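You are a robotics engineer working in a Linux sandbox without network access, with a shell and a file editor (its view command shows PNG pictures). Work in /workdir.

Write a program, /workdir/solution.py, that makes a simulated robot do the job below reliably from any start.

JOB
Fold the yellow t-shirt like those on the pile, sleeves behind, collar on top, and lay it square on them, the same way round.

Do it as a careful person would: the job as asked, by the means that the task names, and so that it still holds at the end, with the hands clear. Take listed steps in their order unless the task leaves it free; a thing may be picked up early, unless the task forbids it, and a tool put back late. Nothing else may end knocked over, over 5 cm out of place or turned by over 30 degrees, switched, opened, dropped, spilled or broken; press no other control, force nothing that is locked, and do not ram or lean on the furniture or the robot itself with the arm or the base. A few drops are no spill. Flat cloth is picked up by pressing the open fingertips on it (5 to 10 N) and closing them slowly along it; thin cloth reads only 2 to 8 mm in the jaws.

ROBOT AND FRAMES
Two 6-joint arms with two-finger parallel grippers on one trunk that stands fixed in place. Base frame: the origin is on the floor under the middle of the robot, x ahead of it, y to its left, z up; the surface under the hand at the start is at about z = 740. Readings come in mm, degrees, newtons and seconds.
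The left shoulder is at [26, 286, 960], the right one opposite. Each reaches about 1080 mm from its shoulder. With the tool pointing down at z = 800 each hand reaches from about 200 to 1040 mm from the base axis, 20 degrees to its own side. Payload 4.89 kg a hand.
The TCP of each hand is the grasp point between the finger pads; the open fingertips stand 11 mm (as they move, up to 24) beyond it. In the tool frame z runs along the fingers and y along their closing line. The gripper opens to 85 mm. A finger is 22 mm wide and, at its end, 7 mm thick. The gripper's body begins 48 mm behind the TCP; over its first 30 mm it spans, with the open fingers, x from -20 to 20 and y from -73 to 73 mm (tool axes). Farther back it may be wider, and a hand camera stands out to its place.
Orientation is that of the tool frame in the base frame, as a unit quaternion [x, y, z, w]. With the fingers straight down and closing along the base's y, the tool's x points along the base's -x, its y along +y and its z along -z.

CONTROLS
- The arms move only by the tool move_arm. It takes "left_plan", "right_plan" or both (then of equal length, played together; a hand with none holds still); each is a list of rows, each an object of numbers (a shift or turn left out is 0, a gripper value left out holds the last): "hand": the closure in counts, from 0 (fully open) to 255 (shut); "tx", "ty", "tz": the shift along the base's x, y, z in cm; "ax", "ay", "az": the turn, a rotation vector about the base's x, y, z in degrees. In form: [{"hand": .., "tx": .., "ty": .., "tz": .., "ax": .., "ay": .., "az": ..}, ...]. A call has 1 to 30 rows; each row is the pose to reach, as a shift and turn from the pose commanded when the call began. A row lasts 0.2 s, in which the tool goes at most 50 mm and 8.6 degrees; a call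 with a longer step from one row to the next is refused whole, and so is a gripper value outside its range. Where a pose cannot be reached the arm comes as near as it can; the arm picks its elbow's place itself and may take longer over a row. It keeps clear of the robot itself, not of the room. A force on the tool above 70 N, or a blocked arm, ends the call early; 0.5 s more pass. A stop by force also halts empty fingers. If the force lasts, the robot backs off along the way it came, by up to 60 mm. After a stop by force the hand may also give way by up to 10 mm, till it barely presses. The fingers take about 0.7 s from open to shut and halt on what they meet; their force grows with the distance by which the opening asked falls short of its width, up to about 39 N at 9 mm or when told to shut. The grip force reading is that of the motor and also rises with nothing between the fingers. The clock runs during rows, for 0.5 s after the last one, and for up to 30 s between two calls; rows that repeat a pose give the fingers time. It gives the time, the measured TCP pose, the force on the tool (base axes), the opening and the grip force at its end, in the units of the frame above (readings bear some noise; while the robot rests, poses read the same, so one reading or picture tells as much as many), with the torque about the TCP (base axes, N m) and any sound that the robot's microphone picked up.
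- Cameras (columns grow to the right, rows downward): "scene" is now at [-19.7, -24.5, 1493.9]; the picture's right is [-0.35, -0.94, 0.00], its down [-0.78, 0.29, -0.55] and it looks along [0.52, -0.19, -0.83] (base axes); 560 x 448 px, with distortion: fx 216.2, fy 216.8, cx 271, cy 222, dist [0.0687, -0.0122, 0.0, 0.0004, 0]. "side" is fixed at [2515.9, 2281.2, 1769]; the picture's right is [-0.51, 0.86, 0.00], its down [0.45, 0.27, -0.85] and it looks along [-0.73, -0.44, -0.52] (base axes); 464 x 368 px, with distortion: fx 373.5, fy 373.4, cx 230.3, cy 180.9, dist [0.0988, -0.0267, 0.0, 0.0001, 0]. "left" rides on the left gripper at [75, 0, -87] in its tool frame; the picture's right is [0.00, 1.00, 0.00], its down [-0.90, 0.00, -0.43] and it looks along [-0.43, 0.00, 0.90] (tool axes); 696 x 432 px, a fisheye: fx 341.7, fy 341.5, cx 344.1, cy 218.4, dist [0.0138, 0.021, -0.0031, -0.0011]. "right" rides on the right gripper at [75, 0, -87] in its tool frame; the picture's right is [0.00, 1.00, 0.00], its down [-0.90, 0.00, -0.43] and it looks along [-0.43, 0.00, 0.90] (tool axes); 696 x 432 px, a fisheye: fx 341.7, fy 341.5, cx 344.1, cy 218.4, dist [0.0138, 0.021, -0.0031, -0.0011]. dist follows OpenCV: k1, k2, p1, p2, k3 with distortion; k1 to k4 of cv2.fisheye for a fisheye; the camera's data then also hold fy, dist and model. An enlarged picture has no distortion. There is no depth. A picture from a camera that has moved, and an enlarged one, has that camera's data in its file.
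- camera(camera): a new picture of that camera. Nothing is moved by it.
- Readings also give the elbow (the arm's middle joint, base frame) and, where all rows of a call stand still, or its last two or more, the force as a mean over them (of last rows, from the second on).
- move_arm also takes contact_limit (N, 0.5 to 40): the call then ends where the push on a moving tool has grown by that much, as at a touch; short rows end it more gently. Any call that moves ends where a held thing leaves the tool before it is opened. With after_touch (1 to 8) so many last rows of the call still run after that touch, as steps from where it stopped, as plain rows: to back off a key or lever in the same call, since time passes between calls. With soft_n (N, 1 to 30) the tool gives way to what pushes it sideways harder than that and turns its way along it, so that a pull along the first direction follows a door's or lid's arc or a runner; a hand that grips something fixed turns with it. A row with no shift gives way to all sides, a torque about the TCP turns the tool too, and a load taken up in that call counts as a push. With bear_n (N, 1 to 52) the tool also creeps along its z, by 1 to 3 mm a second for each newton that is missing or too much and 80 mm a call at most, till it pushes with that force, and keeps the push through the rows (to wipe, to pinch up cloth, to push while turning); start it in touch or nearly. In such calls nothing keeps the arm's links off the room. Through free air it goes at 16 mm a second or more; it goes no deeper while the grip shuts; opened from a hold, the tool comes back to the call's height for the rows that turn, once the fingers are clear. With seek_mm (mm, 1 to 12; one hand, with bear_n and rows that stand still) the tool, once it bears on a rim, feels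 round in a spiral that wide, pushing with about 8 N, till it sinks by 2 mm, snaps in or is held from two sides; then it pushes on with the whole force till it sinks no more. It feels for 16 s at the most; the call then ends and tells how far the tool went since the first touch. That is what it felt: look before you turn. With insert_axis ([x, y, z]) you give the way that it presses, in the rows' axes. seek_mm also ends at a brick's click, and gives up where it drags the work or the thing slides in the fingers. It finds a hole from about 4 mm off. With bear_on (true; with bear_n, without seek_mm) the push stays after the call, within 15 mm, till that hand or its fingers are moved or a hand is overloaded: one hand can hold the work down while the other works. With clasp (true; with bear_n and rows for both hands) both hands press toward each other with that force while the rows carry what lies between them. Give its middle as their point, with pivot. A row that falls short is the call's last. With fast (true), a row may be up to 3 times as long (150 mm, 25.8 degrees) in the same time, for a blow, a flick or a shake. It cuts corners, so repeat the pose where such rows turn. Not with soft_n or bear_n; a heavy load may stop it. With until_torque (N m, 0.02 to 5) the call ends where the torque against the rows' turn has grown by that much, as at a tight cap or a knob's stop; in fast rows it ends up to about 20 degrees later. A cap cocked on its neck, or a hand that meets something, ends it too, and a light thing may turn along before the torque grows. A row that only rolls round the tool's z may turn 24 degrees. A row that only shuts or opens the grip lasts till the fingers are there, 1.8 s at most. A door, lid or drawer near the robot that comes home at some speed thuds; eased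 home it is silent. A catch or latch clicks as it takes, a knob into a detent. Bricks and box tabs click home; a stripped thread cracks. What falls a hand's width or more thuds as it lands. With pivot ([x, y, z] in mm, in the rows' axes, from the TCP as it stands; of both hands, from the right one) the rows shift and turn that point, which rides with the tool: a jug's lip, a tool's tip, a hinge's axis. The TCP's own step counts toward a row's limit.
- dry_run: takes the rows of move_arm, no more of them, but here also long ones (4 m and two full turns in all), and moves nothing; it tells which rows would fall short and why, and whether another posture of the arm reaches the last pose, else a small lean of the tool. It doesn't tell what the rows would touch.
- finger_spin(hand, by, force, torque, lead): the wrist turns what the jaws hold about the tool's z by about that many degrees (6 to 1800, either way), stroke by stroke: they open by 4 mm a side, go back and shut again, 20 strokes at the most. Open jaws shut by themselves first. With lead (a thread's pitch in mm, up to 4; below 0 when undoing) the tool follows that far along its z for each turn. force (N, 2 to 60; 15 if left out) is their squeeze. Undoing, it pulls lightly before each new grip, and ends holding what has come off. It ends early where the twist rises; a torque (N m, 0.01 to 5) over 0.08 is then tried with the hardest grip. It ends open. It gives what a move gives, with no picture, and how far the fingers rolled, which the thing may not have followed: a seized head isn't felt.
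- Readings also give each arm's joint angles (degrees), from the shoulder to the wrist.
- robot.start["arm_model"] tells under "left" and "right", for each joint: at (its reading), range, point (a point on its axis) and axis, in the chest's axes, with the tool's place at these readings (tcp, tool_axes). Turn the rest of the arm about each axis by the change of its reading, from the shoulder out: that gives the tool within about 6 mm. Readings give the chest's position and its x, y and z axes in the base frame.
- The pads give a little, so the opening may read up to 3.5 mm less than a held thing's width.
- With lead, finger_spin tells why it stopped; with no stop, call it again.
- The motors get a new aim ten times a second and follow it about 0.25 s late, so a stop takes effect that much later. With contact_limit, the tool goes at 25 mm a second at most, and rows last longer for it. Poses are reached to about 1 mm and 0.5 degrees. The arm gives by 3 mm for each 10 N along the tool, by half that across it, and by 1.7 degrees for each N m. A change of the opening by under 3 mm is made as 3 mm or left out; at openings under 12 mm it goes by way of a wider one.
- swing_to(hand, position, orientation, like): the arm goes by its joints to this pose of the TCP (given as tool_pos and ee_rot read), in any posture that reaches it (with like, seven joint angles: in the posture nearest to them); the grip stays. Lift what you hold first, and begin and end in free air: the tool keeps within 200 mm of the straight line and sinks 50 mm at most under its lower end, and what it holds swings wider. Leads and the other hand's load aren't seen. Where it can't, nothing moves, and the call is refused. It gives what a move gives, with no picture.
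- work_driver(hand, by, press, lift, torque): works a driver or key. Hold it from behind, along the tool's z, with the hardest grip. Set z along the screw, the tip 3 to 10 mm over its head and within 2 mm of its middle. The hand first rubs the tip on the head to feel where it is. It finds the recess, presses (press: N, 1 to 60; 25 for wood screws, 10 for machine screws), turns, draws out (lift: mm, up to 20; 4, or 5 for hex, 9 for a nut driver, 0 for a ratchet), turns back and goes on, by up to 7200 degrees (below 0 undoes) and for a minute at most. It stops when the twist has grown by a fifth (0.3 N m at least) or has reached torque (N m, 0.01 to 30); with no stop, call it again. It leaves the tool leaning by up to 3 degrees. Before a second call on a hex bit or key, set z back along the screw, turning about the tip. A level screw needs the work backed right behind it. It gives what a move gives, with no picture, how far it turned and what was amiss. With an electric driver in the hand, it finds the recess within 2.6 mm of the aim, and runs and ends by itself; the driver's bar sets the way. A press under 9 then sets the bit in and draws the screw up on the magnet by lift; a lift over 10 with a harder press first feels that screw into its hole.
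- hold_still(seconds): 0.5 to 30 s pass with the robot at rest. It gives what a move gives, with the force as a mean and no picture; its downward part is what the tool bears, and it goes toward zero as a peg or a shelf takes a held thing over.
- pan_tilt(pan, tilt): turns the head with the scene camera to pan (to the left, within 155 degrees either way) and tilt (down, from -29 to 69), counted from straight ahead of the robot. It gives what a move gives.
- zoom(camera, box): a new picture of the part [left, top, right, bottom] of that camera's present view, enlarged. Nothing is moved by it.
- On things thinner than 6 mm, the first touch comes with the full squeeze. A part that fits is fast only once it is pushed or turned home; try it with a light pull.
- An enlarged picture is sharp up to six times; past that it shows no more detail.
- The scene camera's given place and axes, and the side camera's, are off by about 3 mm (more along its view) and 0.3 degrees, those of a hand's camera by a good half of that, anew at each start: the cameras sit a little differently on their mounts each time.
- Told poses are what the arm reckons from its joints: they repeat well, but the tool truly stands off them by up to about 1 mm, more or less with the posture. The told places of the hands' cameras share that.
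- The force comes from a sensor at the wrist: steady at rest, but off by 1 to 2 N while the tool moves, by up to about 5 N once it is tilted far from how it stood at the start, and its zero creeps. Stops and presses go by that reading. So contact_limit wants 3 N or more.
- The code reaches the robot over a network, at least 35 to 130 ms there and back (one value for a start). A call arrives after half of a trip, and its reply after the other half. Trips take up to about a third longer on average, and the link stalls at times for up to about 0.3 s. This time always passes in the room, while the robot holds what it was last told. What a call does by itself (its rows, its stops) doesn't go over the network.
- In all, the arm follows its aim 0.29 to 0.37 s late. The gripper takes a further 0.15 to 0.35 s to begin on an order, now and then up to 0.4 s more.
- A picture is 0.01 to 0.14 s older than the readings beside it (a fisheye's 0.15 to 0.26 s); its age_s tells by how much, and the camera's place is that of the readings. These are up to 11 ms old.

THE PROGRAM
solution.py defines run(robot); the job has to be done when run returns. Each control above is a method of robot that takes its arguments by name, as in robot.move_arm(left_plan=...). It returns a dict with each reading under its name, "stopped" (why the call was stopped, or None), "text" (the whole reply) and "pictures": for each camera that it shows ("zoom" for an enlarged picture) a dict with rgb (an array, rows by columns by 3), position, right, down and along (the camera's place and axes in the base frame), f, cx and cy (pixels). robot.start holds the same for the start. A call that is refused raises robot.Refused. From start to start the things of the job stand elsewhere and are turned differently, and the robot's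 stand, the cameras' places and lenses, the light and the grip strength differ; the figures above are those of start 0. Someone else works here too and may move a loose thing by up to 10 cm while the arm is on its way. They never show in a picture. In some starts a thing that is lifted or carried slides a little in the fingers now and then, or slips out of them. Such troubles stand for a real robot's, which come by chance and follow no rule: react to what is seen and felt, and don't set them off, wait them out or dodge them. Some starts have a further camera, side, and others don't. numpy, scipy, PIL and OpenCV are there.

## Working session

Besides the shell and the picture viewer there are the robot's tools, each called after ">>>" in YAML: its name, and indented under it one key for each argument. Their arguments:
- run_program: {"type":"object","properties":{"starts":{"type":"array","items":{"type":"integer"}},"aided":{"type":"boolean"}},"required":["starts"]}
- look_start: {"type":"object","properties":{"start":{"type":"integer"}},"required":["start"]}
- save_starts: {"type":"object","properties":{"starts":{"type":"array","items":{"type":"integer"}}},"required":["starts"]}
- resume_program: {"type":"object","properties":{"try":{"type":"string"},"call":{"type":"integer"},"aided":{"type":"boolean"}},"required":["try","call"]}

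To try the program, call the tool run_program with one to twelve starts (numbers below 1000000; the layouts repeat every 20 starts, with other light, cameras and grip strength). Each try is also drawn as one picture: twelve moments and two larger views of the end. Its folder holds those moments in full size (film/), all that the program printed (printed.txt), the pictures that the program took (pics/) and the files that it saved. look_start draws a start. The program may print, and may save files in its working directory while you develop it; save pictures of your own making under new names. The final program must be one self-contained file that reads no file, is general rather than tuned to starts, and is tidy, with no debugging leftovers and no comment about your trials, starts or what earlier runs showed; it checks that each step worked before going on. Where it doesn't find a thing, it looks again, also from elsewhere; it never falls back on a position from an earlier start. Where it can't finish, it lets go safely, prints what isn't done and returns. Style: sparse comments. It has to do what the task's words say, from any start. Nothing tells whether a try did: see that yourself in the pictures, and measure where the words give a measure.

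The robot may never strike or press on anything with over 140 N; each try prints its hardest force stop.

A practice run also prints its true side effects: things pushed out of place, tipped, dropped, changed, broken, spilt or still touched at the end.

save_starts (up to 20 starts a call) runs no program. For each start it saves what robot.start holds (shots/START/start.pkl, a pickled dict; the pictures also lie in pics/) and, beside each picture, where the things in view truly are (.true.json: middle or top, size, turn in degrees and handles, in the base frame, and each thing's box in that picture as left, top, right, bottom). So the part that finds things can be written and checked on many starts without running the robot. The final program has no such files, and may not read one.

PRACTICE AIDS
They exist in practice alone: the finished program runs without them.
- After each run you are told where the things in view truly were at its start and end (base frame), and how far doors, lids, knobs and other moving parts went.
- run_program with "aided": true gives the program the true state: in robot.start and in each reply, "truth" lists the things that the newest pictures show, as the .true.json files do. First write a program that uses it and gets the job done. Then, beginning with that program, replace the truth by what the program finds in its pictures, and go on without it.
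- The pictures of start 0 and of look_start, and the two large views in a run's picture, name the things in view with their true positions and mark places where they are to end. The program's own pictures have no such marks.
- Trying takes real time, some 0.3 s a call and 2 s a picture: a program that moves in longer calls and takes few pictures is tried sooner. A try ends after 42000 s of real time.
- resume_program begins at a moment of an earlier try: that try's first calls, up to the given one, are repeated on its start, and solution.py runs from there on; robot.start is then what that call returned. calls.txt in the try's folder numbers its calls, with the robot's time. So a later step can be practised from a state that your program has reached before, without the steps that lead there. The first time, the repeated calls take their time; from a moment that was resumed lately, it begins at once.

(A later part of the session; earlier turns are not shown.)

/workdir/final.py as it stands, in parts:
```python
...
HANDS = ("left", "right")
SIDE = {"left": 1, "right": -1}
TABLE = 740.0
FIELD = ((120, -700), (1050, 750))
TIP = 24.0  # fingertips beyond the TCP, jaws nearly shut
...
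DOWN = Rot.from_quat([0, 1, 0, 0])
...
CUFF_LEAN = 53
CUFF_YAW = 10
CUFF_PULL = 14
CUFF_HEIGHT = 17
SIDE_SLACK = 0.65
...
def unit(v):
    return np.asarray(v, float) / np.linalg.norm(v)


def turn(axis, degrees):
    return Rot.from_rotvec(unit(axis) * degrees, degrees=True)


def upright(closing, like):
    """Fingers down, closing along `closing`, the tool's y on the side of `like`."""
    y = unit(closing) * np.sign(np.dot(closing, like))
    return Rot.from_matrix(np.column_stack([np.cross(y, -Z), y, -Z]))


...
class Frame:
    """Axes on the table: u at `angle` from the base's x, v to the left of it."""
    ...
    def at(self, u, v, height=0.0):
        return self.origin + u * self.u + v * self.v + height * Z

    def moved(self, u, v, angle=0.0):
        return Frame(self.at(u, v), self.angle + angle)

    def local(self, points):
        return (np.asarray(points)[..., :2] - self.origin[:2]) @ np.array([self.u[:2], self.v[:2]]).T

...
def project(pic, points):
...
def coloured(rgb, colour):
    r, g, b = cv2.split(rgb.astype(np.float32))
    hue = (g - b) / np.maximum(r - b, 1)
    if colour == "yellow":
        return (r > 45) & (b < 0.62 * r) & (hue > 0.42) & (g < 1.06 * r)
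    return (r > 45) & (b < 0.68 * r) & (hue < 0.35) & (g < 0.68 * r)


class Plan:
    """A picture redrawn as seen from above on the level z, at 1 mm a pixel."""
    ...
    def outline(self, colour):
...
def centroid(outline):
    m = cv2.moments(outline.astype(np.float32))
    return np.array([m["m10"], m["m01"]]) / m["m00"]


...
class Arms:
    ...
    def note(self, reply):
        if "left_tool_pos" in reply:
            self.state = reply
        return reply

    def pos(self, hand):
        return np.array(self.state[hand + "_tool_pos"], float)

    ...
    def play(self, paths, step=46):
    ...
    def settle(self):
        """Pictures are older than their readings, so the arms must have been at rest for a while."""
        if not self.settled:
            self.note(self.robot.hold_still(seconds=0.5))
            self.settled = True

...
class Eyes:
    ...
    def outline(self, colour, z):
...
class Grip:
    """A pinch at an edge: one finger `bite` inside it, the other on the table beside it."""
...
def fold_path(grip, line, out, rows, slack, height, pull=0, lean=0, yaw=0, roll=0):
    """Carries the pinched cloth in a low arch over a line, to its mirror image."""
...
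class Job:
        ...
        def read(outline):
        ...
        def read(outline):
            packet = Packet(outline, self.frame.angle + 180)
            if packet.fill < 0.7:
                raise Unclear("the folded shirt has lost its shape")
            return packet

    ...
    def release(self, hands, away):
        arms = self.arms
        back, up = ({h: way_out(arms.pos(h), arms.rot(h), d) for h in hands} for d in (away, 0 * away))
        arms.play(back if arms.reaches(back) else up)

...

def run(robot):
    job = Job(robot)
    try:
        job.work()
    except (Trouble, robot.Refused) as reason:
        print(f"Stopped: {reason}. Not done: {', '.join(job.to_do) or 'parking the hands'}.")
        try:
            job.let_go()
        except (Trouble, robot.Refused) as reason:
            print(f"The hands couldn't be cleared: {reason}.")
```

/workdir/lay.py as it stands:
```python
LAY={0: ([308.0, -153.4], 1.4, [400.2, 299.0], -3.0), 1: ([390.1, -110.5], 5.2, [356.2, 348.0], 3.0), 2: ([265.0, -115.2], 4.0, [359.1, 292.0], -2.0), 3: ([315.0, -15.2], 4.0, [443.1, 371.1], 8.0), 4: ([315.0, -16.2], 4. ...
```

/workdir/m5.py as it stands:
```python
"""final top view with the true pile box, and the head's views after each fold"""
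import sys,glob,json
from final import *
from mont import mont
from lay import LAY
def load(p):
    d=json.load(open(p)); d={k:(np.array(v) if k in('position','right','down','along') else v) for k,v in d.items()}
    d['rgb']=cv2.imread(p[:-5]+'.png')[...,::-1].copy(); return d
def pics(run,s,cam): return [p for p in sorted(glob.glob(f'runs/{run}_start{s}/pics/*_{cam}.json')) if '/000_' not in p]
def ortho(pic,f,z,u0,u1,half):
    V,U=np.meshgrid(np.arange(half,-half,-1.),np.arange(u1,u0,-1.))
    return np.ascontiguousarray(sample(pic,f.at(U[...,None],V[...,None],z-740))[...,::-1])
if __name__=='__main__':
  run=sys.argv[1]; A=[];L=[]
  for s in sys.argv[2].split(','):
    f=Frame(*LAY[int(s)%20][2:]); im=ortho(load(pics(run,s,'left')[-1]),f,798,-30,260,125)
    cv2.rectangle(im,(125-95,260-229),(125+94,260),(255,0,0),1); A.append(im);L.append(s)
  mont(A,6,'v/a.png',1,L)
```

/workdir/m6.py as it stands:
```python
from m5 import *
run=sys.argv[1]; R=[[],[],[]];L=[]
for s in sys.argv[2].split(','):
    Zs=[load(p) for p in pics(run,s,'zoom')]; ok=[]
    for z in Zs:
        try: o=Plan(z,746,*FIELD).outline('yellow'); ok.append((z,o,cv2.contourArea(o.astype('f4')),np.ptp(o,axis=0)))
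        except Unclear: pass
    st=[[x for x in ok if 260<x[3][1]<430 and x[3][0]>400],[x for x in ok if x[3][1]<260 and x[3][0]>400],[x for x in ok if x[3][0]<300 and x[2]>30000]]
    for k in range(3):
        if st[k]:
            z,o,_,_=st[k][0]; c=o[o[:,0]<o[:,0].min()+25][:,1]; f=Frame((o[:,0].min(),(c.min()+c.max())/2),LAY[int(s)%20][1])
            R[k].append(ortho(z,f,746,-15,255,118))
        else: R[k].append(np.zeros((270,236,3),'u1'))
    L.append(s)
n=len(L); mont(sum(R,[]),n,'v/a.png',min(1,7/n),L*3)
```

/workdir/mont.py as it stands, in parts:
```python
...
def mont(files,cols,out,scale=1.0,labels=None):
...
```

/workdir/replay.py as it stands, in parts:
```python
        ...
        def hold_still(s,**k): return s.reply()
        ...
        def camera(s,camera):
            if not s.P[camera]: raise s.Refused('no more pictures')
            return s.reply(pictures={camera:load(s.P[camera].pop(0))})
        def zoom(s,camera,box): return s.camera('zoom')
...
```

```bash
cd /workdir && S=60,61,63,64,67,69,70,72,73,74,76,77; python3 replay.py 015 $S; python3 m5.py 015 $S && cp v/a.png v/b.png && python3 m6.py 015 $S; cp final.py final_015.py
```

```text
60 {off: [1,2,-4,1,-2,0,-10,0],pile: (-7,-3,0.7,44),side: [81,84],pk: (227,171,0.93),skew: (-1.5),mid: [-1,1,1],w: [172,177,178],v: (-91,96),u: (-3,220)} 
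61 {off: [0,4,-2,4,-2,2,-9,-2],pile: (-6,-3,0.3,43),side: [80,80],pk: (225,166,0.92),skew: (-1.7),mid: [-1,-3,-2],w: [167,169,170],v: (-93,85),u: (-6,219)} 
63 {off: [0,0,2,0,-5,-3,-13,-7],pile: (0,-1,0.4,41),side: [79,81],pk: (238,168,0.9),skew: (0.4),mid: [1,0,-3],w: [164,172,180],v: (-97,90),u: (3,232)} 
64 {off: [5,0,1,0,2,1,-10,-4],pile: (0,1,0.4,38),stray: [199],side: [79,80],pk: (228,170,0.92),skew: (0.8),mid: [1,2,4],w: [165,171,187],v: (-92,99),u: (14,231)} 
67 {off: [-1,1,0,0,-4,-6,-6,-6],pile: (-1,-1,0.7,42),side: [80,80],pk: (234,173,0.89),skew: (-2.1),mid: [0,6,6],w: [169,190,205],v: (-98,113),u: (8,237)} 
69 {off: [3,1,1,0,-3,-2,-10,-5],pile: (-3,0,1.3,42),side: [78,79],pk: (232,167,0.9),skew: (0.4),mid: [1,4,3],w: [167,176,185],v: (-89,98),u: (1,230)} 
70 {off: [1,0,-3,0,-6,-2,-10,-11],pile: (-1,-5,0.7,42),side: [79,85],pk: (232,170,0.9),skew: (0.0),mid: [-6,-5,-4],w: [169,173,185],v: (-98,88),u: (2,229)} 
72 {off: [-3,-3,0,-1,-6,-6,-8,-8],pile: (-2,0,1.3,42),side: [84,83],pk: (230,176,0.89),skew: (-3.2),mid: [-2,-2,-1],w: [167,179,191],v: (-98,98),u: (5,231)} 
73 {off: [-1,0,-2,1,-6,0,-13,0],pile: (-4,-4,1.5,43),side: [79,82],pk: (231,170,0.91),skew: (4.0),mid: [-5,-1,2],w: [163,176,187],v: (-95,96),u: (-1,226)} 
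74 {off: [1,1,0,4,-4,-4,-6,-6],pile: (-3,0,1.1,40),side: [80,80],pk: (237,173,0.9),skew: (-3.8),mid: [-1,2,3],w: [165,175,183],v: (-91,97),u: (-1,231)} 
76 {off: [-1,-2,-1,-1,-10,-9,-12,-10],pile: (-3,0,0.7,48),side: [79,80],pk: (239,178,0.89),skew: (0.2),mid: [-1,1,2],w: [173,183,189],v: (-96,99),u: (-5,233)} 
77 {off: [1,-1,-2,-1,-6,-8,-11,-13],pile: (-1,1,0.4,44),stray: [214,236],side: [80,82],pk: (233,167,0.9),skew: (-0.4),mid: [0,0,-2],w: [167,175,169],v: (-94,88),u: (-1,228)} 
```

View /workdir/v/b.png

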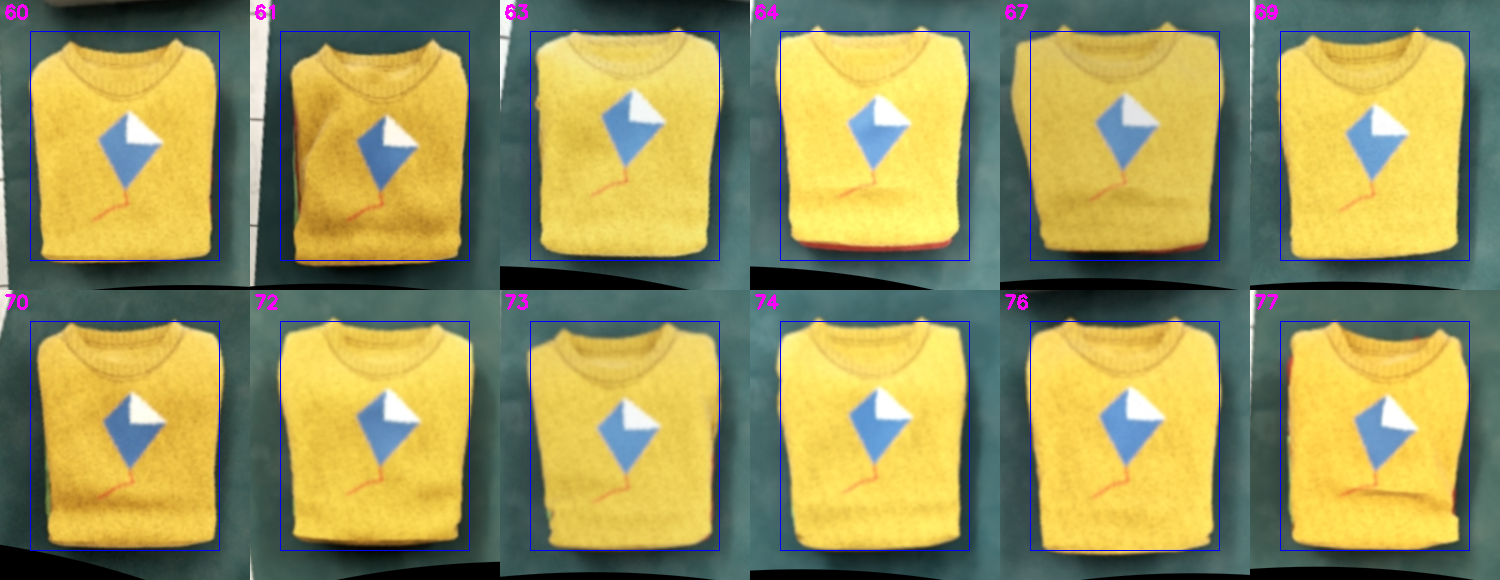

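View /workdir/v/a.png

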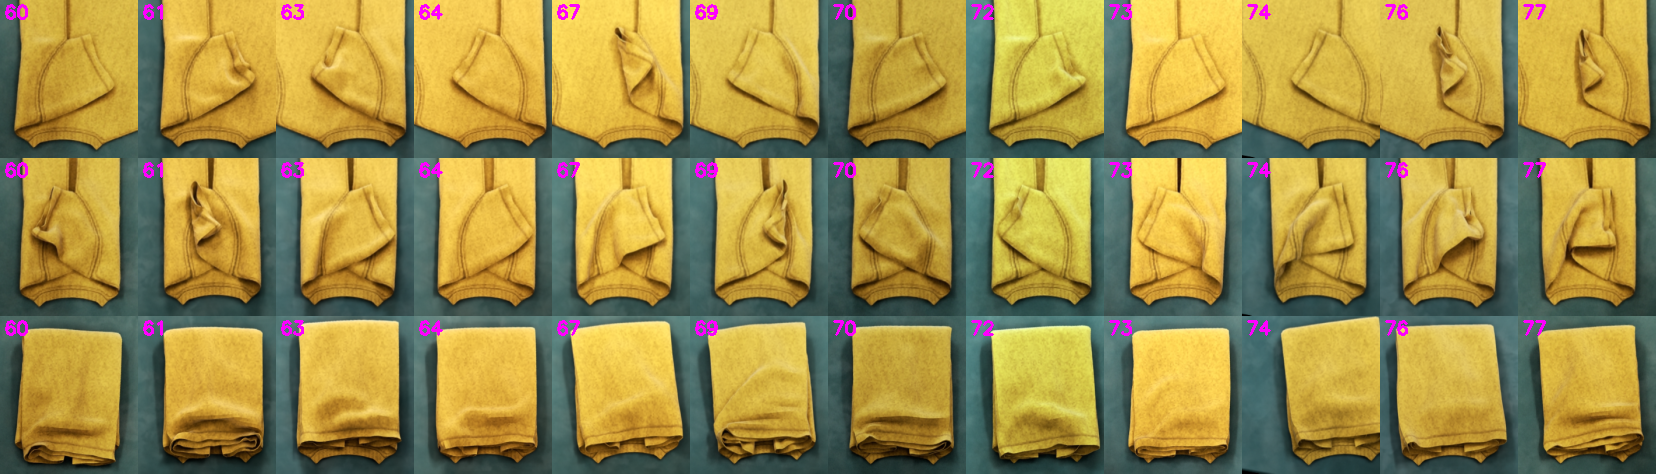

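```bash
cd /workdir && ls runs/015_start67/film runs/015_start67/pics | tr '\n' ' '; cat m6.py; cat lay.py | head -30; cat mont.py; python3 -c "
from PIL import Image
import glob
for p in sorted(glob.glob('runs/015_start67/film/*')): 
    if p.endswith('png'): print(p,Image.open(p).size)"
```

```text
runs/015_start67/film: 00_0s.png 01_11s.png 02_18s.png 03_37s.png 04_45s.png 05_59s.png 06_66s.png 07_78s.png 08_85s.png 09_98s.png 10_109s.png 11_130s.png  runs/015_start67/pics: 000_left.json 000_left.png 000_right.json 000_right.png 000_scene.json 000_scene.png 000_side.json 000_side.png 004_scene.json 004_scene.png 005_zoom.json 005_zoom.png 008_left.json 008_left.png 009_scene.json 009_scene.png 011_scene.json 011_scene.png 012_zoom.json 012_zoom.png 015_left.json 015_left.png 019_left.json 019_left.png 021_scene.json 021_scene.png 022_zoom.json 022_zoom.png 027_scene.json 027_scene.png 029_right.json 029_right.png 030_left.json 030_left.png 042_scene.json 042_scene.png 043_zoom.json 043_zoom.png 044_scene.json 044_scene.png 045_zoom.json 045_zoom.png 048_scene.json 048_scene.png 050_left.json 050_left.png 051_right.json 051_right.png 063_scene.json 063_scene.png 064_zoom.json 064_zoom.png 065_scene.json 065_scene.png 066_zoom.json 066_zoom.png 069_scene.json 069_scene.png 071_left.json 071_left.png 072_right.json 072_right.png 085_scene.json 085_scene.png 086_zoom.json 086_zoom.png 087_scene.json 087_scene.png 088_zoom.json 088_zoom.png 091_left.json 091_left.png 095_left.json 095_left.png 097_scene.json 097_scene.png 098_zoom.json 098_zoom.png 101_scene.json 101_scene.png 103_left.json 103_left.png 104_right.json 104_right.png 111_scene.json 111_scene.png 126_left.json 126_left.png from m5 import *
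run=sys.argv[1]; R=[[],[],[]];L=[]
for s in sys.argv[2].split(','):
    Zs=[load(p) for p in pics(run,s,'zoom')]; ok=[]
    for z in Zs:
        try: o=Plan(z,746,*FIELD).outline('yellow'); ok.append((z,o,cv2.contourArea(o.astype('f4')),np.ptp(o,axis=0)))
        except Unclear: pass
    st=[[x for x in ok if 260<x[3][1]<430 and x[3][0]>400],[x for x in ok if x[3][1]<260 and x[3][0]>400],[x for x in ok if x[3][0]<300 and x[2]>30000]]
    for k in range(3):
        if st[k]:
            z,o,_,_=st[k][0]; c=o[o[:,0]<o[:,0].min()+25][:,1]; f=Frame((o[:,0].min(),(c.min()+c.max())/2),LAY[int(s)%20][1])
            R[k].append(ortho(z,f,746,-15,255,118))
        else: R[k].append(np.zeros((270,236,3),'u1'))
    L.append(s)
n=len(L); mont(sum(R,[]),n,'v/a.png',min(1,7/n),L*3)
LAY={0: ([308.0, -153.4], 1.4, [400.2, 299.0], -3.0), 1: ([390.1, -110.5], 5.2, [356.2, 348.0], 3.0), 2: ([265.0, -115.2], 4.0, [359.1, 292.0], -2.0), 3: ([315.0, -15.2], 4.0, [443.1, 371.1], 8.0), 4: ([315.0, -16.2], 4.1, [415.1, 361.1], 8.0), 5: ([321.0, -15.3], 4.4, [432.1, 436.0], 2.0), 6: ([268.0, 0.9], 3.6, [370.3, 446.0], -4.0), 7: ([365.0, -15.2], 4.0, [408.1, 377.0], 2.0), 8: ([315.0, -66.2], 4.1, [459.1, 305.0], 2.0), 9: ([415.0, -16.2], 4.1, [509.1, 390.0], 2.0), 10: ([365.0, -116.2], 4.1, [369.9, 232.5], 15.0), 11: ([338.3, -98.9], 9.9, [351.6, 351.1], 6.0), 12: ([326.1, -92.0], 6.7, [309.1, 389.9], -8.0), 13: ([370.1, -167.6], 5.3, [385.1, 278.0], 2.0), 14: ([351.2, 8.1], 9.7, [414.3, 461.0], 4.0), 15: ([315.0, -66.2], 4.1, [440.4, 328.1], 5.0), 16: ([425.0, -53.0], 0.1, [545.3, 370.0], -4.0), 17: ([340.0, 46.8], 4.1, [402.2, 488.0], 3.0), 18: ([315.0, 33.8], 4.1, [402.1, 384.2], 11.0), 19: ([294.1, -34.4], 4.7, [352.6, 437.9], -6.0)}
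import cv2,sys,numpy as np
def mont(files,cols,out,scale=1.0,labels=None):
    ims=[cv2.imread(f) if isinstance(f,str) else f for f in files]
    ims=[cv2.resize(i,None,fx=scale,fy=scale,interpolation=cv2.INTER_AREA) for i in ims]
    h=max(i.shape[0] for i in ims);w=max(i.shape[1] for i in ims)
    rows=(len(ims)+cols-1)//cols
    M=np.zeros((rows*h,cols*w,3),np.uint8)
    for k,i in enumerate(ims):
        r,c=divmod(k,cols)
        M[r*h:r*h+i.shape[0],c*w:c*w+i.shape[1]]=i
        if labels: cv2.putText(M,str(labels[k]),(c*w+4,r*h+18),0,0.6,(255,0,255),2)
    cv2.imwrite(out,M)
if __name__=='__main__':
    out,cols,scale=sys.argv[1],int(sys.argv[2]),float(sys.argv[3])
    mont(sys.argv[4:],cols,out,scale,[f.split('/')[-1][:-4] for f in sys.argv[4:]])
runs/015_start67/film/00_0s.png (640, 400)
runs/015_start67/film/01_11s.png (640, 400)
runs/015_start67/film/02_18s.png (640, 400)
runs/015_start67/film/03_37s.png (640, 400)
runs/015_start67/film/04_45s.png (640, 400)
runs/015_start67/film/05_59s.png (640, 400)
runs/015_start67/film/06_66s.png (640, 400)
runs/015_start67/film/07_78s.png (640, 400)
runs/015_start67/film/08_85s.png (640, 400)
runs/015_start67/film/09_98s.png (640, 400)
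runs/015_start67/film/10_109s.png (640, 400)
runs/015_start67/film/11_130s.png (640, 400)
```

```bash
cd /workdir && tail -2 runs/015_start67/calls.txt runs/015_start77/calls.txt runs/015_start64/calls.txt && python3 - <<'E'
s=open('final.py').read()
s=s[:s.index('def run(robot):')]+'''
def run(robot):
    job=Job(robot); a=job.arms; e=job.eyes
    r=robot.camera(camera="scene")
    T=r.get("truth") or robot.start.get("truth")
    T=T if isinstance(T,list) else sum(T.values(),[]) if all(isinstance(v,list) for v in T.values()) else [T]
    for t in T:
        if 'shirt' in str(t): print(t)
    m=centroid(Plan(r["pictures"]["scene"],800,*FIELD).outline("yellow"))
    col,row=project(r["pictures"]["scene"],[m[0],m[1],790])
    robot.zoom(camera="scene",box=[int(col-55),int(row-50),int(col+55),int(row+50)])
    rot=turn([1,0,0],45)*turn(Z,90)*DOWN
    a.play({"right":[(np.array([m[0],m[1]-330,980.]),rot,85),(np.array([m[0],m[1]-280,865.]),rot,85)]})
    a.settle()
    p=robot.camera(camera="right")["pictures"]["right"]
    col,row=project(p,[m[0],m[1],785])
    robot.zoom(camera="right",box=[int(col-170),max(0,int(row-80)),int(col+170),int(row+80)])
'''
open('probe.py','w').write(s)
E
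cp probe.py solution.py
```

```text
tail: option used in invalid context -- 2
cp: cannot stat 'probe.py': No such file or directory
```

```bash
cd /workdir && for s in 67 77 64; do tail -n 2 runs/015_start$s/calls.txt; done; python3 - <<'E'
s=open('final.py').read()
s=s[:s.index('def run(robot):')]+'''
def run(robot):
    job=Job(robot); a=job.arms; e=job.eyes
    r=robot.camera(camera="scene")
    import re
    print(re.findall(r"\\{'name': 'yellow t-shirt.*?\\}",str(r.get("truth"))))
    m=centroid(Plan(r["pictures"]["scene"],800,*FIELD).outline("yellow"))
    col,row=project(r["pictures"]["scene"],[m[0],m[1],790])
    robot.zoom(camera="scene",box=[int(col-55),int(row-50),int(col+55),int(row+50)])
    rot=turn([1,0,0],45)*turn(Z,90)*DOWN
    a.play({"right":[(np.array([m[0],m[1]-380,980.]),rot,85),(np.array([m[0],m[1]-280,865.]),rot,85)]})
    a.settle()
    p=robot.camera(camera="right")["pictures"]["right"]
    col,row=project(p,[m[0],m[1],785])
    robot.zoom(camera="right",box=[int(col-170),max(0,int(row-80)),int(col+170),int(row+80)])
'''
open('probe.py','w').write(s)
E
cp probe.py solution.py
```

```text
114 128.1 s camera
115 129.5 s move_arm
115 122.7 s camera
116 124.5 s move_arm
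114 117.8 s camera
115 119.1 s move_arm
```

>>> resume_program:
  try: "015_start67"
  call: 115
  aided: true

```text
start 67: the program ran to its end; ended at 136 s after 6 calls; force stops 0; side effects: none; picture: runs/016_start67/film.png
truly, at the start (base frame, mm): yellow t-shirt middle [584.0, 0.0, 742.0], its own corners (two of the hem, then the upper outer ends) [[803.0, 182.0, 742.0], [827.0, -150.0, 742.0], [487.0, -260.0, 743.0], [452.0, 243.0, 743.0]], the middle of its top edge [382.0, -15.0, 742.0], 100% lying open; folded t-shirt middle [522.0, 381.0, 771.0], turned -88.0 degrees; folded t-shirt middle [532.0, 386.0, 750.0], turned -91.0 degrees; jam jar middle [643.0, -409.0, 773.0], turned -90.0 degrees; jam jar middle [564.0, -452.0, 773.0], turned -90.0 degrees; jar clip middle [488.0, -414.0, 760.0], turned -84.0 degrees; jam jar middle [643.0, -495.0, 773.0], turned -90.0 degrees; jar clip middle [409.0, -462.0, 760.0], turned -97.0 degrees; jar clip middle [488.0, -510.0, 760.0], turned -94.0 degrees; jam jar middle [564.0, -538.0, 773.0], turned -90.0 degrees; jam jar middle [643.0, -581.0, 773.0], turned -90.0 degrees; jar clip middle [409.0, -558.0, 760.0], turned -87.0 degrees; jar clip middle [488.0, -606.0, 760.0], turned -81.0 degrees
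truly, at the end (base frame, mm): yellow t-shirt middle [524.0, 388.0, 797.0], its own corners (two of the hem, then the upper outer ends) [[614.0, 468.0, 784.0], [602.0, 328.0, 785.0], [563.0, 387.0, 792.0], [587.0, 372.0, 790.0]], the middle of its top edge [638.0, 396.0, 782.0], 29% lying open; folded t-shirt middle [522.0, 381.0, 771.0], turned -88.0 degrees; folded t-shirt middle [532.0, 386.0, 750.0], turned -91.0 degrees; washing basket middle [890.0, 365.0, 777.0], turned -88.0 degrees
["{'name': 'yellow t-shirt', 'centre': [524.0, 388.0, 797.0], 'corners': [[419.0, 460.0, 797.0], [430.0, 300.0, 803.0], [636.0, 294.0, 786.0], [622.0, 496.0, 791.0]], 'top_z': 818.0, 'own_corners': [[614.0, 468.0, 784.0], [602.0, 328.0, 785.0], [563.0, 387.0, 792.0], [587.0, 372.0, 790.0]], 'lies_open': 0.29, 'neck': [638.0, 396.0, 782.0]}"]
```

>>> resume_program:
  try: "015_start77"
  call: 116
  aided: true

```text
start 77: the program ran to its end; ended at 131 s after 6 calls; force stops 0; side effects: none; picture: runs/017_start77/film.png
truly, at the start (base frame, mm): yellow t-shirt middle [559.0, 63.0, 742.0], its own corners (two of the hem, then the upper outer ends) [[778.0, 245.0, 742.0], [802.0, -87.0, 742.0], [462.0, -197.0, 742.0], [427.0, 306.0, 742.0]], the middle of its top edge [357.0, 48.0, 742.0], 100% lying open; folded t-shirt middle [516.0, 494.0, 771.0], turned -87.0 degrees; folded t-shirt middle [527.0, 499.0, 750.0], turned -90.0 degrees; jam jar middle [593.0, -309.0, 773.0], turned -90.0 degrees; jar clip middle [438.0, -314.0, 760.0], turned -84.0 degrees; jam jar middle [514.0, -352.0, 773.0], turned -90.0 degrees; washing basket middle [840.0, 465.0, 777.0], turned -88.0 degrees; jam jar middle [593.0, -395.0, 773.0], turned -90.0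 degrees
truly, at the end (base frame, mm): yellow t-shirt middle [505.0, 492.0, 798.0], its own corners (two of the hem, then the upper outer ends) [[594.0, 535.0, 790.0], [592.0, 463.0, 793.0], [549.0, 484.0, 798.0], [562.0, 457.0, 805.0]], the middle of its top edge [616.0, 486.0, 783.0], 25% lying open; folded t-shirt middle [516.0, 494.0, 771.0], turned -87.0 degrees; folded t-shirt middle [527.0, 499.0, 750.0], turned -90.0 degrees; washing basket middle [840.0, 465.0, 777.0], turned -88.0 degrees
["{'name': 'yellow t-shirt', 'centre': [505.0, 492.0, 798.0], 'corners': [[412.0, 571.0, 793.0], [417.0, 407.0, 810.0], [618.0, 414.0, 792.0], [614.0, 577.0, 794.0]], 'top_z': 821.0, 'own_corners': [[594.0, 535.0, 790.0], [592.0, 463.0, 793.0], [549.0, 484.0, 798.0], [562.0, 457.0, 805.0]], 'lies_open': 0.25, 'neck': [616.0, 486.0, 783.0]}"]
```

>>> resume_program:
  try: "015_start64"
  call: 115
  aided: true

```text
start 64: the program ran to its end; ended at 125 s after 6 calls; force stops 0; side effects: none; picture: runs/018_start64/film.png
truly, at the start (base frame, mm): yellow t-shirt middle [534.0, 0.0, 742.0], its own corners (two of the hem, then the upper outer ends) [[753.0, 182.0, 742.0], [777.0, -150.0, 742.0], [437.0, -260.0, 743.0], [402.0, 243.0, 743.0]], the middle of its top edge [332.0, -15.0, 742.0], 100% lying open; folded t-shirt middle [528.0, 377.0, 771.0], turned -82.0 degrees; folded t-shirt middle [540.0, 387.0, 750.0], turned -85.0 degrees; jam jar middle [593.0, -409.0, 773.0], turned -90.0 degrees; jar clip middle [438.0, -414.0, 760.0], turned -84.0 degrees; jam jar middle [514.0, -452.0, 773.0], turned -90.0 degrees; jam jar middle [593.0, -495.0, 773.0], turned -90.0 degrees; jar clip middle [359.0, -462.0, 760.0], turned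 -97.0 degrees; jar clip middle [438.0, -510.0, 760.0], turned -94.0 degrees; jam jar middle [514.0, -538.0, 773.0], turned -90.0 degrees; washing basket middle [840.0, 365.0, 777.0], turned -88.0 degrees
truly, at the end (base frame, mm): yellow t-shirt middle [530.0, 379.0, 796.0], its own corners (two of the hem, then the upper outer ends) [[617.0, 450.0, 786.0], [604.0, 349.0, 794.0], [571.0, 442.0, 805.0], [578.0, 332.0, 791.0]], the middle of its top edge [642.0, 398.0, 779.0], 27% lying open; folded t-shirt middle [528.0, 377.0, 771.0], turned -82.0 degrees; folded t-shirt middle [540.0, 387.0, 750.0], turned -85.0 degrees; washing basket middle [840.0, 365.0, 777.0], turned -88.0 degrees
["{'name': 'yellow t-shirt', 'centre': [530.0, 379.0, 796.0], 'corners': [[425.0, 444.0, 798.0], [447.0, 286.0, 797.0], [651.0, 307.0, 785.0], [622.0, 486.0, 790.0]], 'top_z': 815.0, 'own_corners': [[617.0, 450.0, 786.0], [604.0, 349.0, 794.0], [571.0, 442.0, 805.0], [578.0, 332.0, 791.0]], 'lies_open': 0.27, 'neck': [642.0, 398.0, 779.0]}"]
```

```bash
cd /workdir && cp final.py solution.py; ls -d runs/01[6-9]*; python3 - <<'E'
import glob,cv2
from mont import mont
A=[];L=[]
for d in sorted(glob.glob('runs/01[6-9]*')):
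    z=sorted(glob.glob(d+'/pics/*_zoom.png'))[-2:]
    for p in z:
        i=cv2.imread(p); A.append(cv2.resize(i,None,fx=340/i.shape[0],fy=340/i.shape[0])); L.append(d[-2:])
mont(A,2,'v/a.png',1,L)
E
```

```text
runs/016_start67
runs/017_start77
runs/018_start64
```

View /workdir/v/a.png

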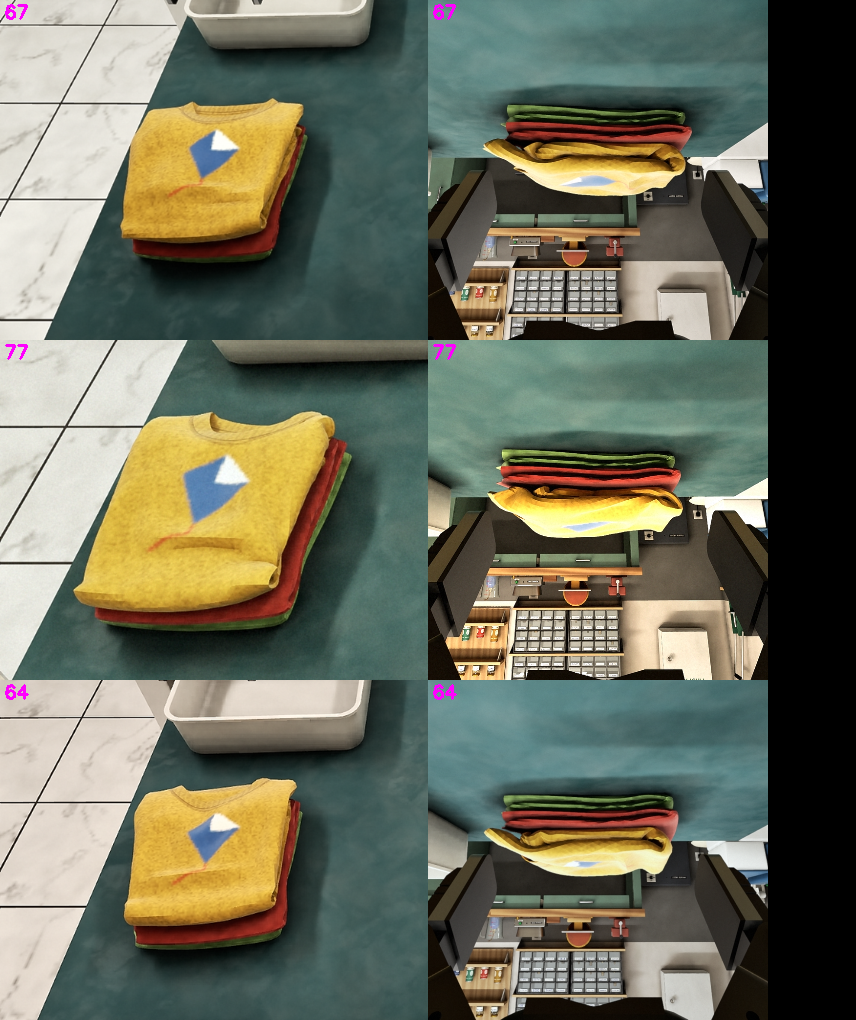

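```bash
cd /workdir && cat > m7.py <<'E'
from m5 import *
run=sys.argv[1];A=[];L=[]
for s in sys.argv[2].split(','):
    f=Frame(*LAY[int(s)%20][2:]); P=pics(run,s,'left')
    # the second view of the pile before stacking is the third from last picture of the left hand
    a=ortho(load(P[-3]),f,775,-30,260,125); b=ortho(load(P[-1]),f,797,-30,260,125)
    for im,c in((a,'red'),(b,'yellow')):
        m=coloured(im[...,::-1],c).astype('u1'); m=cv2.morphologyEx(m,cv2.MORPH_OPEN,np.ones((3,3)))
        o=max(cv2.findContours(m,cv2.RETR_EXTERNAL,cv2.CHAIN_APPROX_NONE)[0],key=cv2.contourArea)[:,0]
        uv=np.c_[260-o[:,1],125-o[:,0]]
        C=[uv[np.argmax(uv@d)] for d in([-1,1],[-1,-1],[1,-1],[1,1])]
        print(s,c,'box',np.ptp(uv,axis=0),'corners',[tuple(map(int,c)) for c in C],'fill %.2f'%(cv2.contourArea(o)/np.prod(cv2.minAreaRect(o)[1])))
        im=cv2.resize(im,None,fx=1.5,fy=1.5); cv2.rectangle(im,(45,46),(329,390),(255,0,0),1); A.append(im); L.append(s)
mont(A,4,'v/a.png',1,L)
E
python3 m7.py 015 64,67,77,61
```

```text
64 red box [218 181] corners [(16, 79), (12, -78), (200, -90), (207, 82)] fill 0.91
64 yellow box [217 191] corners [(24, 83), (22, -77), (216, -83), (219, 92)] fill 0.88
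67 red box [220 183] corners [(14, 78), (11, -83), (201, -91), (206, 81)] fill 0.91
67 yellow box [229 211] corners [(13, 80), (17, -80), (218, -89), (217, 104)] fill 0.85
77 red box [220 183] corners [(14, 81), (10, -79), (201, -89), (204, 88)] fill 0.92
77 yellow box [229 182] corners [(10, 82), (9, -82), (209, -84), (216, 81)] fill 0.89
61 red box [218 183] corners [(10, 77), (6, -84), (196, -93), (200, 80)] fill 0.91
61 yellow box [225 178] corners [(-1, 81), (3, -80), (203, -83), (200, 74)] fill 0.90
```

View /workdir/v/a.png

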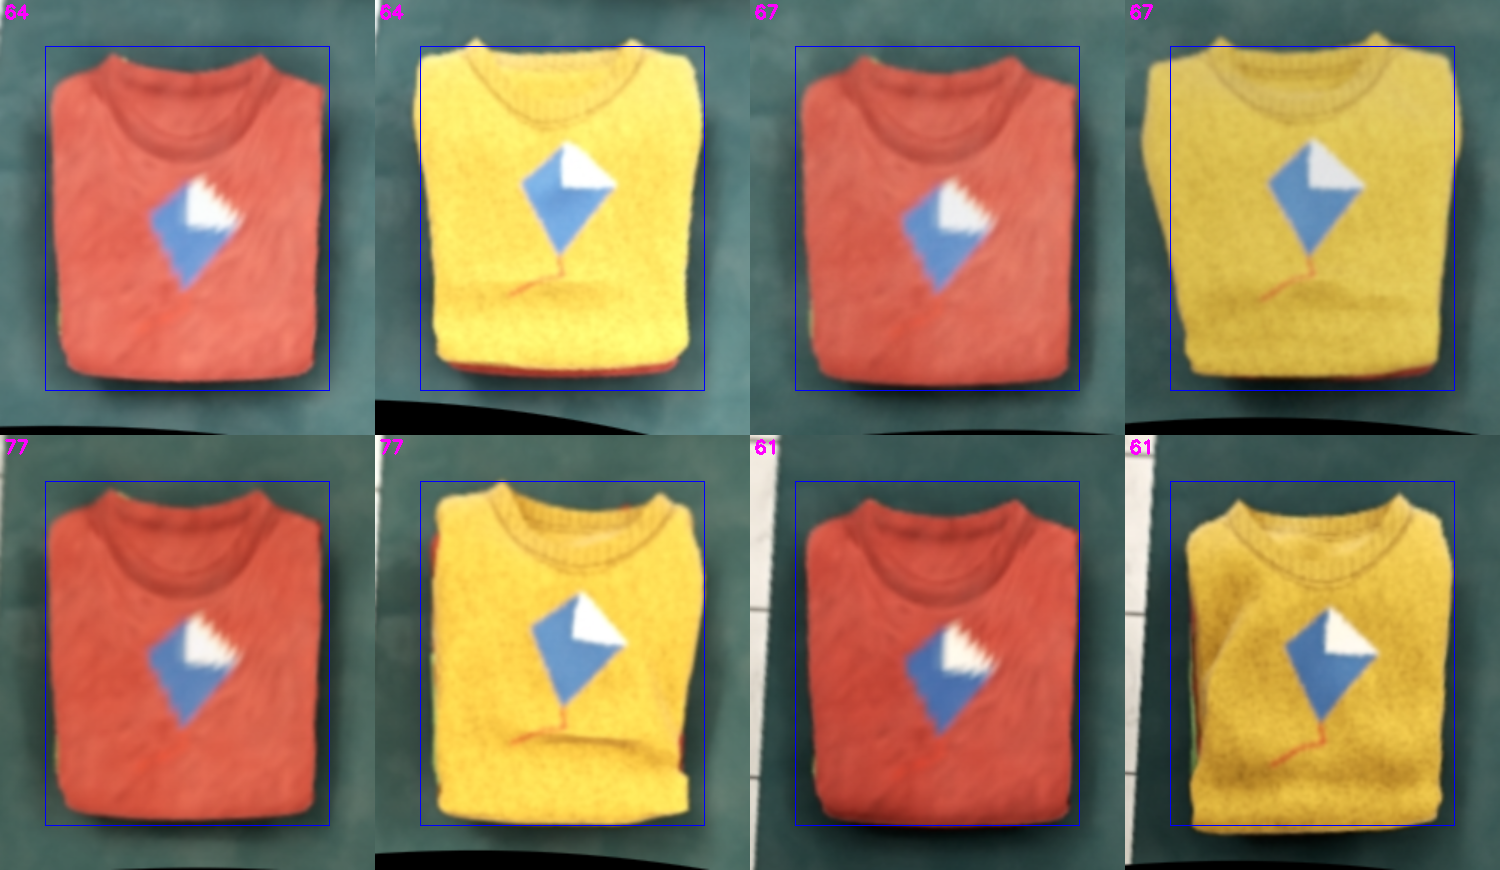

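```bash
cd /workdir && for d in runs/014_start* runs/015_start*; do echo -n "${d#runs/} "; awk '{printf "%s", ($4=="dry_run"?"d":$4=="move_arm"?"M":$4=="camera"?"c":$4=="zoom"?"z":$4=="hold_still"?"h":"p")}' $d/calls.txt | python3 -c "
import sys,re
s=sys.stdin.read()
print([len(x) for x in re.findall(r'hccM+(d+)M',s)])"; done; sed -n 22,66p runs/015_start67/calls.txt | tr '\n' ';'
```

```text
014_start42 [1, 1, 4]
014_start45 [1, 1, 1]
014_start46 [1, 1, 2]
014_start48 [1, 1, 3]
014_start50 [1, 1, 1]
014_start51 [1, 1, 1]
014_start53 [1, 1, 1]
014_start55 [1, 1, 3]
014_start56 [1, 2, 1]
014_start57 [1, 1, 1]
014_start58 [1, 1, 1]
014_start59 [1, 1, 2]
015_start60 [1, 1, 4]
015_start61 [1, 1, 1]
015_start63 [1, 1, 1]
015_start64 [1, 1, 1]
015_start67 [1, 1, 1]
015_start69 [1, 1, 1]
015_start70 [1, 1, 1]
015_start72 [1, 1, 2]
015_start73 [1, 1, 1]
015_start74 [1, 1, 1]
015_start76 [1, 2, 1]
015_start77 [1, 1, 1]
22 19.0 s dry_run;23 19.2 s dry_run;24 19.3 s dry_run;25 22.9 s move_arm;26 23.1 s camera;27 24.5 s hold_still;28 24.6 s camera;29 24.9 s camera;30 26.4 s move_arm;31 27.8 s move_arm;32 30.0 s move_arm;33 30.1 s dry_run;34 33.9 s move_arm;35 34.0 s dry_run;36 36.9 s move_arm;37 37.0 s dry_run;38 39.8 s move_arm;39 40.0 s camera;40 40.4 s zoom;41 40.6 s camera;42 41.0 s zoom;43 41.2 s dry_run;44 44.8 s move_arm;45 45.0 s camera;46 46.4 s hold_still;47 46.5 s camera;48 46.7 s camera;49 48.1 s move_arm;50 49.5 s move_arm;51 51.7 s move_arm;52 51.9 s dry_run;53 55.5 s move_arm;54 55.6 s dry_run;55 58.5 s move_arm;56 58.6 s dry_run;57 61.2 s move_arm;58 61.4 s camera;59 61.8 s zoom;60 62.0 s camera;61 62.5 s zoom;62 62.7 s dry_run;63 66.1 s move_arm;64 66.2 s camera;65 67.7 s hold_still;66 67.8 s camera;
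```

```bash
cd /workdir && cat > mkexp.py <<'E'
"""writes solution.py = final.py with run() replaced by a side-fold experiment"""
import sys
from lay import LAY
def make(start,body,**par):
    s=open('final.py').read(); s=s[:s.index('def run(robot):')]
    s+=f'''
LAY={LAY!r}
PAR={par!r}
globals().update(PAR)
def snap(job,c):
    r=job.arms.robot
    p=job.arms.note(r.camera(camera="scene"))["pictures"]["scene"]
    col,row=project(p,c)
    r.zoom(camera="scene",box=[int(col-45),int(row-40),int(col+45),int(row+40)])
def setup(robot):
    job=Job(robot); a=job.arms; a.note(robot.hold_still(seconds=0.5)) if "left_tool_pos" not in robot.start else None
    tips={{h:a.pos(h)+a.rot(h).apply([0,0,TIP]) for h in HANDS}}
    hem,cuff=sorted(HANDS,key=lambda h:-tips[h][0]); side=SIDE[hem]
    y=a.rot(hem).apply([0,1,0]); y*=np.sign(y[1]); ang=np.degrees(np.arctan2(y[1],y[0]))-90
    f=Frame(tips[hem],ang).moved(-410,-side*(166.5-28+2))
    grips={{}}
    for h in HANDS:
        n=a.rot(h).apply([0,1,0]); n[2]=0; n=unit(n)*np.sign(n@f.v*side)
        held=tips[h]-2*n; held[2]=TABLE
        grips[h]=Grip(held+28*n,n,upright(n,f.v))
    print('cuff at',f.local(grips[cuff].held).round(),'side',side)
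    return job,a,f,side,hem,cuff,grips
def run(robot):
    job,a,f,side,hem,cuff,grips=setup(robot)
    out=side*f.v; line=f.at(0,side*85.5); c=f.at(110,side*30,20)
'''+body
    open('solution.py','w').write(s)
BASE='''
    P={hem:fold_path(grips[hem],line,out,14,SIDE_SLACK,13),cuff:fold_path(grips[cuff],line,out,14,SIDE_SLACK,CUFF_HEIGHT,CUFF_PULL,CUFF_LEAN,side*CUFF_YAW)}
'''
STEP='''
    for i,j in((0,6),(6,9),(9,11),(11,14)):
        a.play({h:p[i:j] for h,p in P.items()}); snap(job,c)
    job.release(grips,-out); snap(job,c)
'''
GO='''
    a.play(P); snap(job,c)
    job.release(grips,-out); snap(job,c)
'''
E
cat > show.py <<'E'
import sys,glob,cv2
from mont import mont
A=[];L=[];n=0
for r in sys.argv[1].split(','):
  for d in sorted(glob.glob(f'runs/{r}_start*')):
    z=sorted(glob.glob(d+'/pics/*_zoom.png'))[-int(sys.argv[2]):]
    for p in z:
        i=cv2.imread(p); k=int(sys.argv[4]) if len(sys.argv)>4 else 280; A.append(cv2.resize(i,None,fx=k/i.shape[0],fy=k/i.shape[0],interpolation=cv2.INTER_AREA)); L.append(d[5:].replace('_start',':'))
mont(A,int(sys.argv[3]),'v/a.png',1,L)
E
python3 -c "
from mkexp import *
make(67,BASE+STEP)"
```

```text
(no output)
```

>>> resume_program:
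  try: "015_start67"
  call: 32

```text
start 67: the program ran to its end; ended at 41 s after 16 calls; force stops 0; side effects: none; picture: runs/019_start67/film.png
truly, at the start (base frame, mm): yellow t-shirt middle [584.0, 0.0, 742.0], its own corners (two of the hem, then the upper outer ends) [[803.0, 182.0, 742.0], [827.0, -150.0, 742.0], [487.0, -260.0, 743.0], [452.0, 243.0, 743.0]], the middle of its top edge [382.0, -15.0, 742.0], 100% lying open; folded t-shirt middle [522.0, 381.0, 771.0], turned -88.0 degrees; folded t-shirt middle [532.0, 386.0, 750.0], turned -91.0 degrees; jam jar middle [643.0, -409.0, 773.0], turned -90.0 degrees; jam jar middle [564.0, -452.0, 773.0], turned -90.0 degrees; jar clip middle [488.0, -414.0, 760.0], turned -84.0 degrees; jam jar middle [643.0, -495.0, 773.0], turned -90.0 degrees; jar clip middle [409.0, -462.0, 760.0], turned -97.0 degrees; jar clip middle [488.0, -510.0, 760.0], turned -94.0 degrees; jam jar middle [564.0, -538.0, 773.0], turned -90.0 degrees; jam jar middle [643.0, -581.0, 773.0], turned -90.0 degrees; jar clip middle [409.0, -558.0, 760.0], turned -87.0 degrees; jar clip middle [488.0, -606.0, 760.0], turned -81.0 degrees
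truly, at the end (base frame, mm): yellow t-shirt middle [585.0, 31.0, 745.0], its own corners (two of the hem, then the upper outer ends) [[805.0, 178.0, 742.0], [816.0, -1.0, 759.0], [473.0, 26.0, 771.0], [453.0, 238.0, 742.0]], the middle of its top edge [386.0, -21.0, 742.0], 76% lying open; folded t-shirt middle [522.0, 381.0, 771.0], turned -88.0 degrees; folded t-shirt middle [532.0, 386.0, 750.0], turned -91.0 degrees; washing basket middle [890.0, 365.0, 777.0], turned -88.0 degrees; jam jar middle [643.0, -409.0, 773.0], turned -90.0 degrees
cuff at [ 137. -207.] side -1
```

```bash
cd /workdir; python3 -c "
from mkexp import *
make(67,BASE+GO)"
```

```text
(no output)
```

>>> resume_program:
  try: "015_start67"
  call: 32

```text
start 67: the program ran to its end; ended at 37 s after 7 calls; force stops 0; side effects: none; picture: runs/020_start67/film.png
truly, at the start (base frame, mm): yellow t-shirt middle [584.0, 0.0, 742.0], its own corners (two of the hem, then the upper outer ends) [[803.0, 182.0, 742.0], [827.0, -150.0, 742.0], [487.0, -260.0, 743.0], [452.0, 243.0, 743.0]], the middle of its top edge [382.0, -15.0, 742.0], 100% lying open; folded t-shirt middle [522.0, 381.0, 771.0], turned -88.0 degrees; folded t-shirt middle [532.0, 386.0, 750.0], turned -91.0 degrees; jam jar middle [643.0, -409.0, 773.0], turned -90.0 degrees; jam jar middle [564.0, -452.0, 773.0], turned -90.0 degrees; jar clip middle [488.0, -414.0, 760.0], turned -84.0 degrees; jam jar middle [643.0, -495.0, 773.0], turned -90.0 degrees; jar clip middle [409.0, -462.0, 760.0], turned -97.0 degrees; jar clip middle [488.0, -510.0, 760.0], turned -94.0 degrees; jam jar middle [564.0, -538.0, 773.0], turned -90.0 degrees; jam jar middle [643.0, -581.0, 773.0],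 turned -90.0 degrees; jar clip middle [409.0, -558.0, 760.0], turned -87.0 degrees; jar clip middle [488.0, -606.0, 760.0], turned -81.0 degrees
truly, at the end (base frame, mm): yellow t-shirt middle [585.0, 32.0, 745.0], its own corners (two of the hem, then the upper outer ends) [[805.0, 178.0, 742.0], [816.0, -5.0, 758.0], [460.0, 35.0, 748.0], [453.0, 238.0, 742.0]], the middle of its top edge [386.0, -21.0, 742.0], 76% lying open; folded t-shirt middle [522.0, 381.0, 771.0], turned -88.0 degrees; folded t-shirt middle [532.0, 386.0, 750.0], turned -91.0 degrees; washing basket middle [890.0, 365.0, 777.0], turned -88.0 degrees; jam jar middle [643.0, -409.0, 773.0], turned -90.0 degrees
cuff at [ 137. -207.] side -1
```

```bash
cd /workdir; cp final.py solution.py; python3 show.py 019,020 5 4 340
```

```text
(no output)
```

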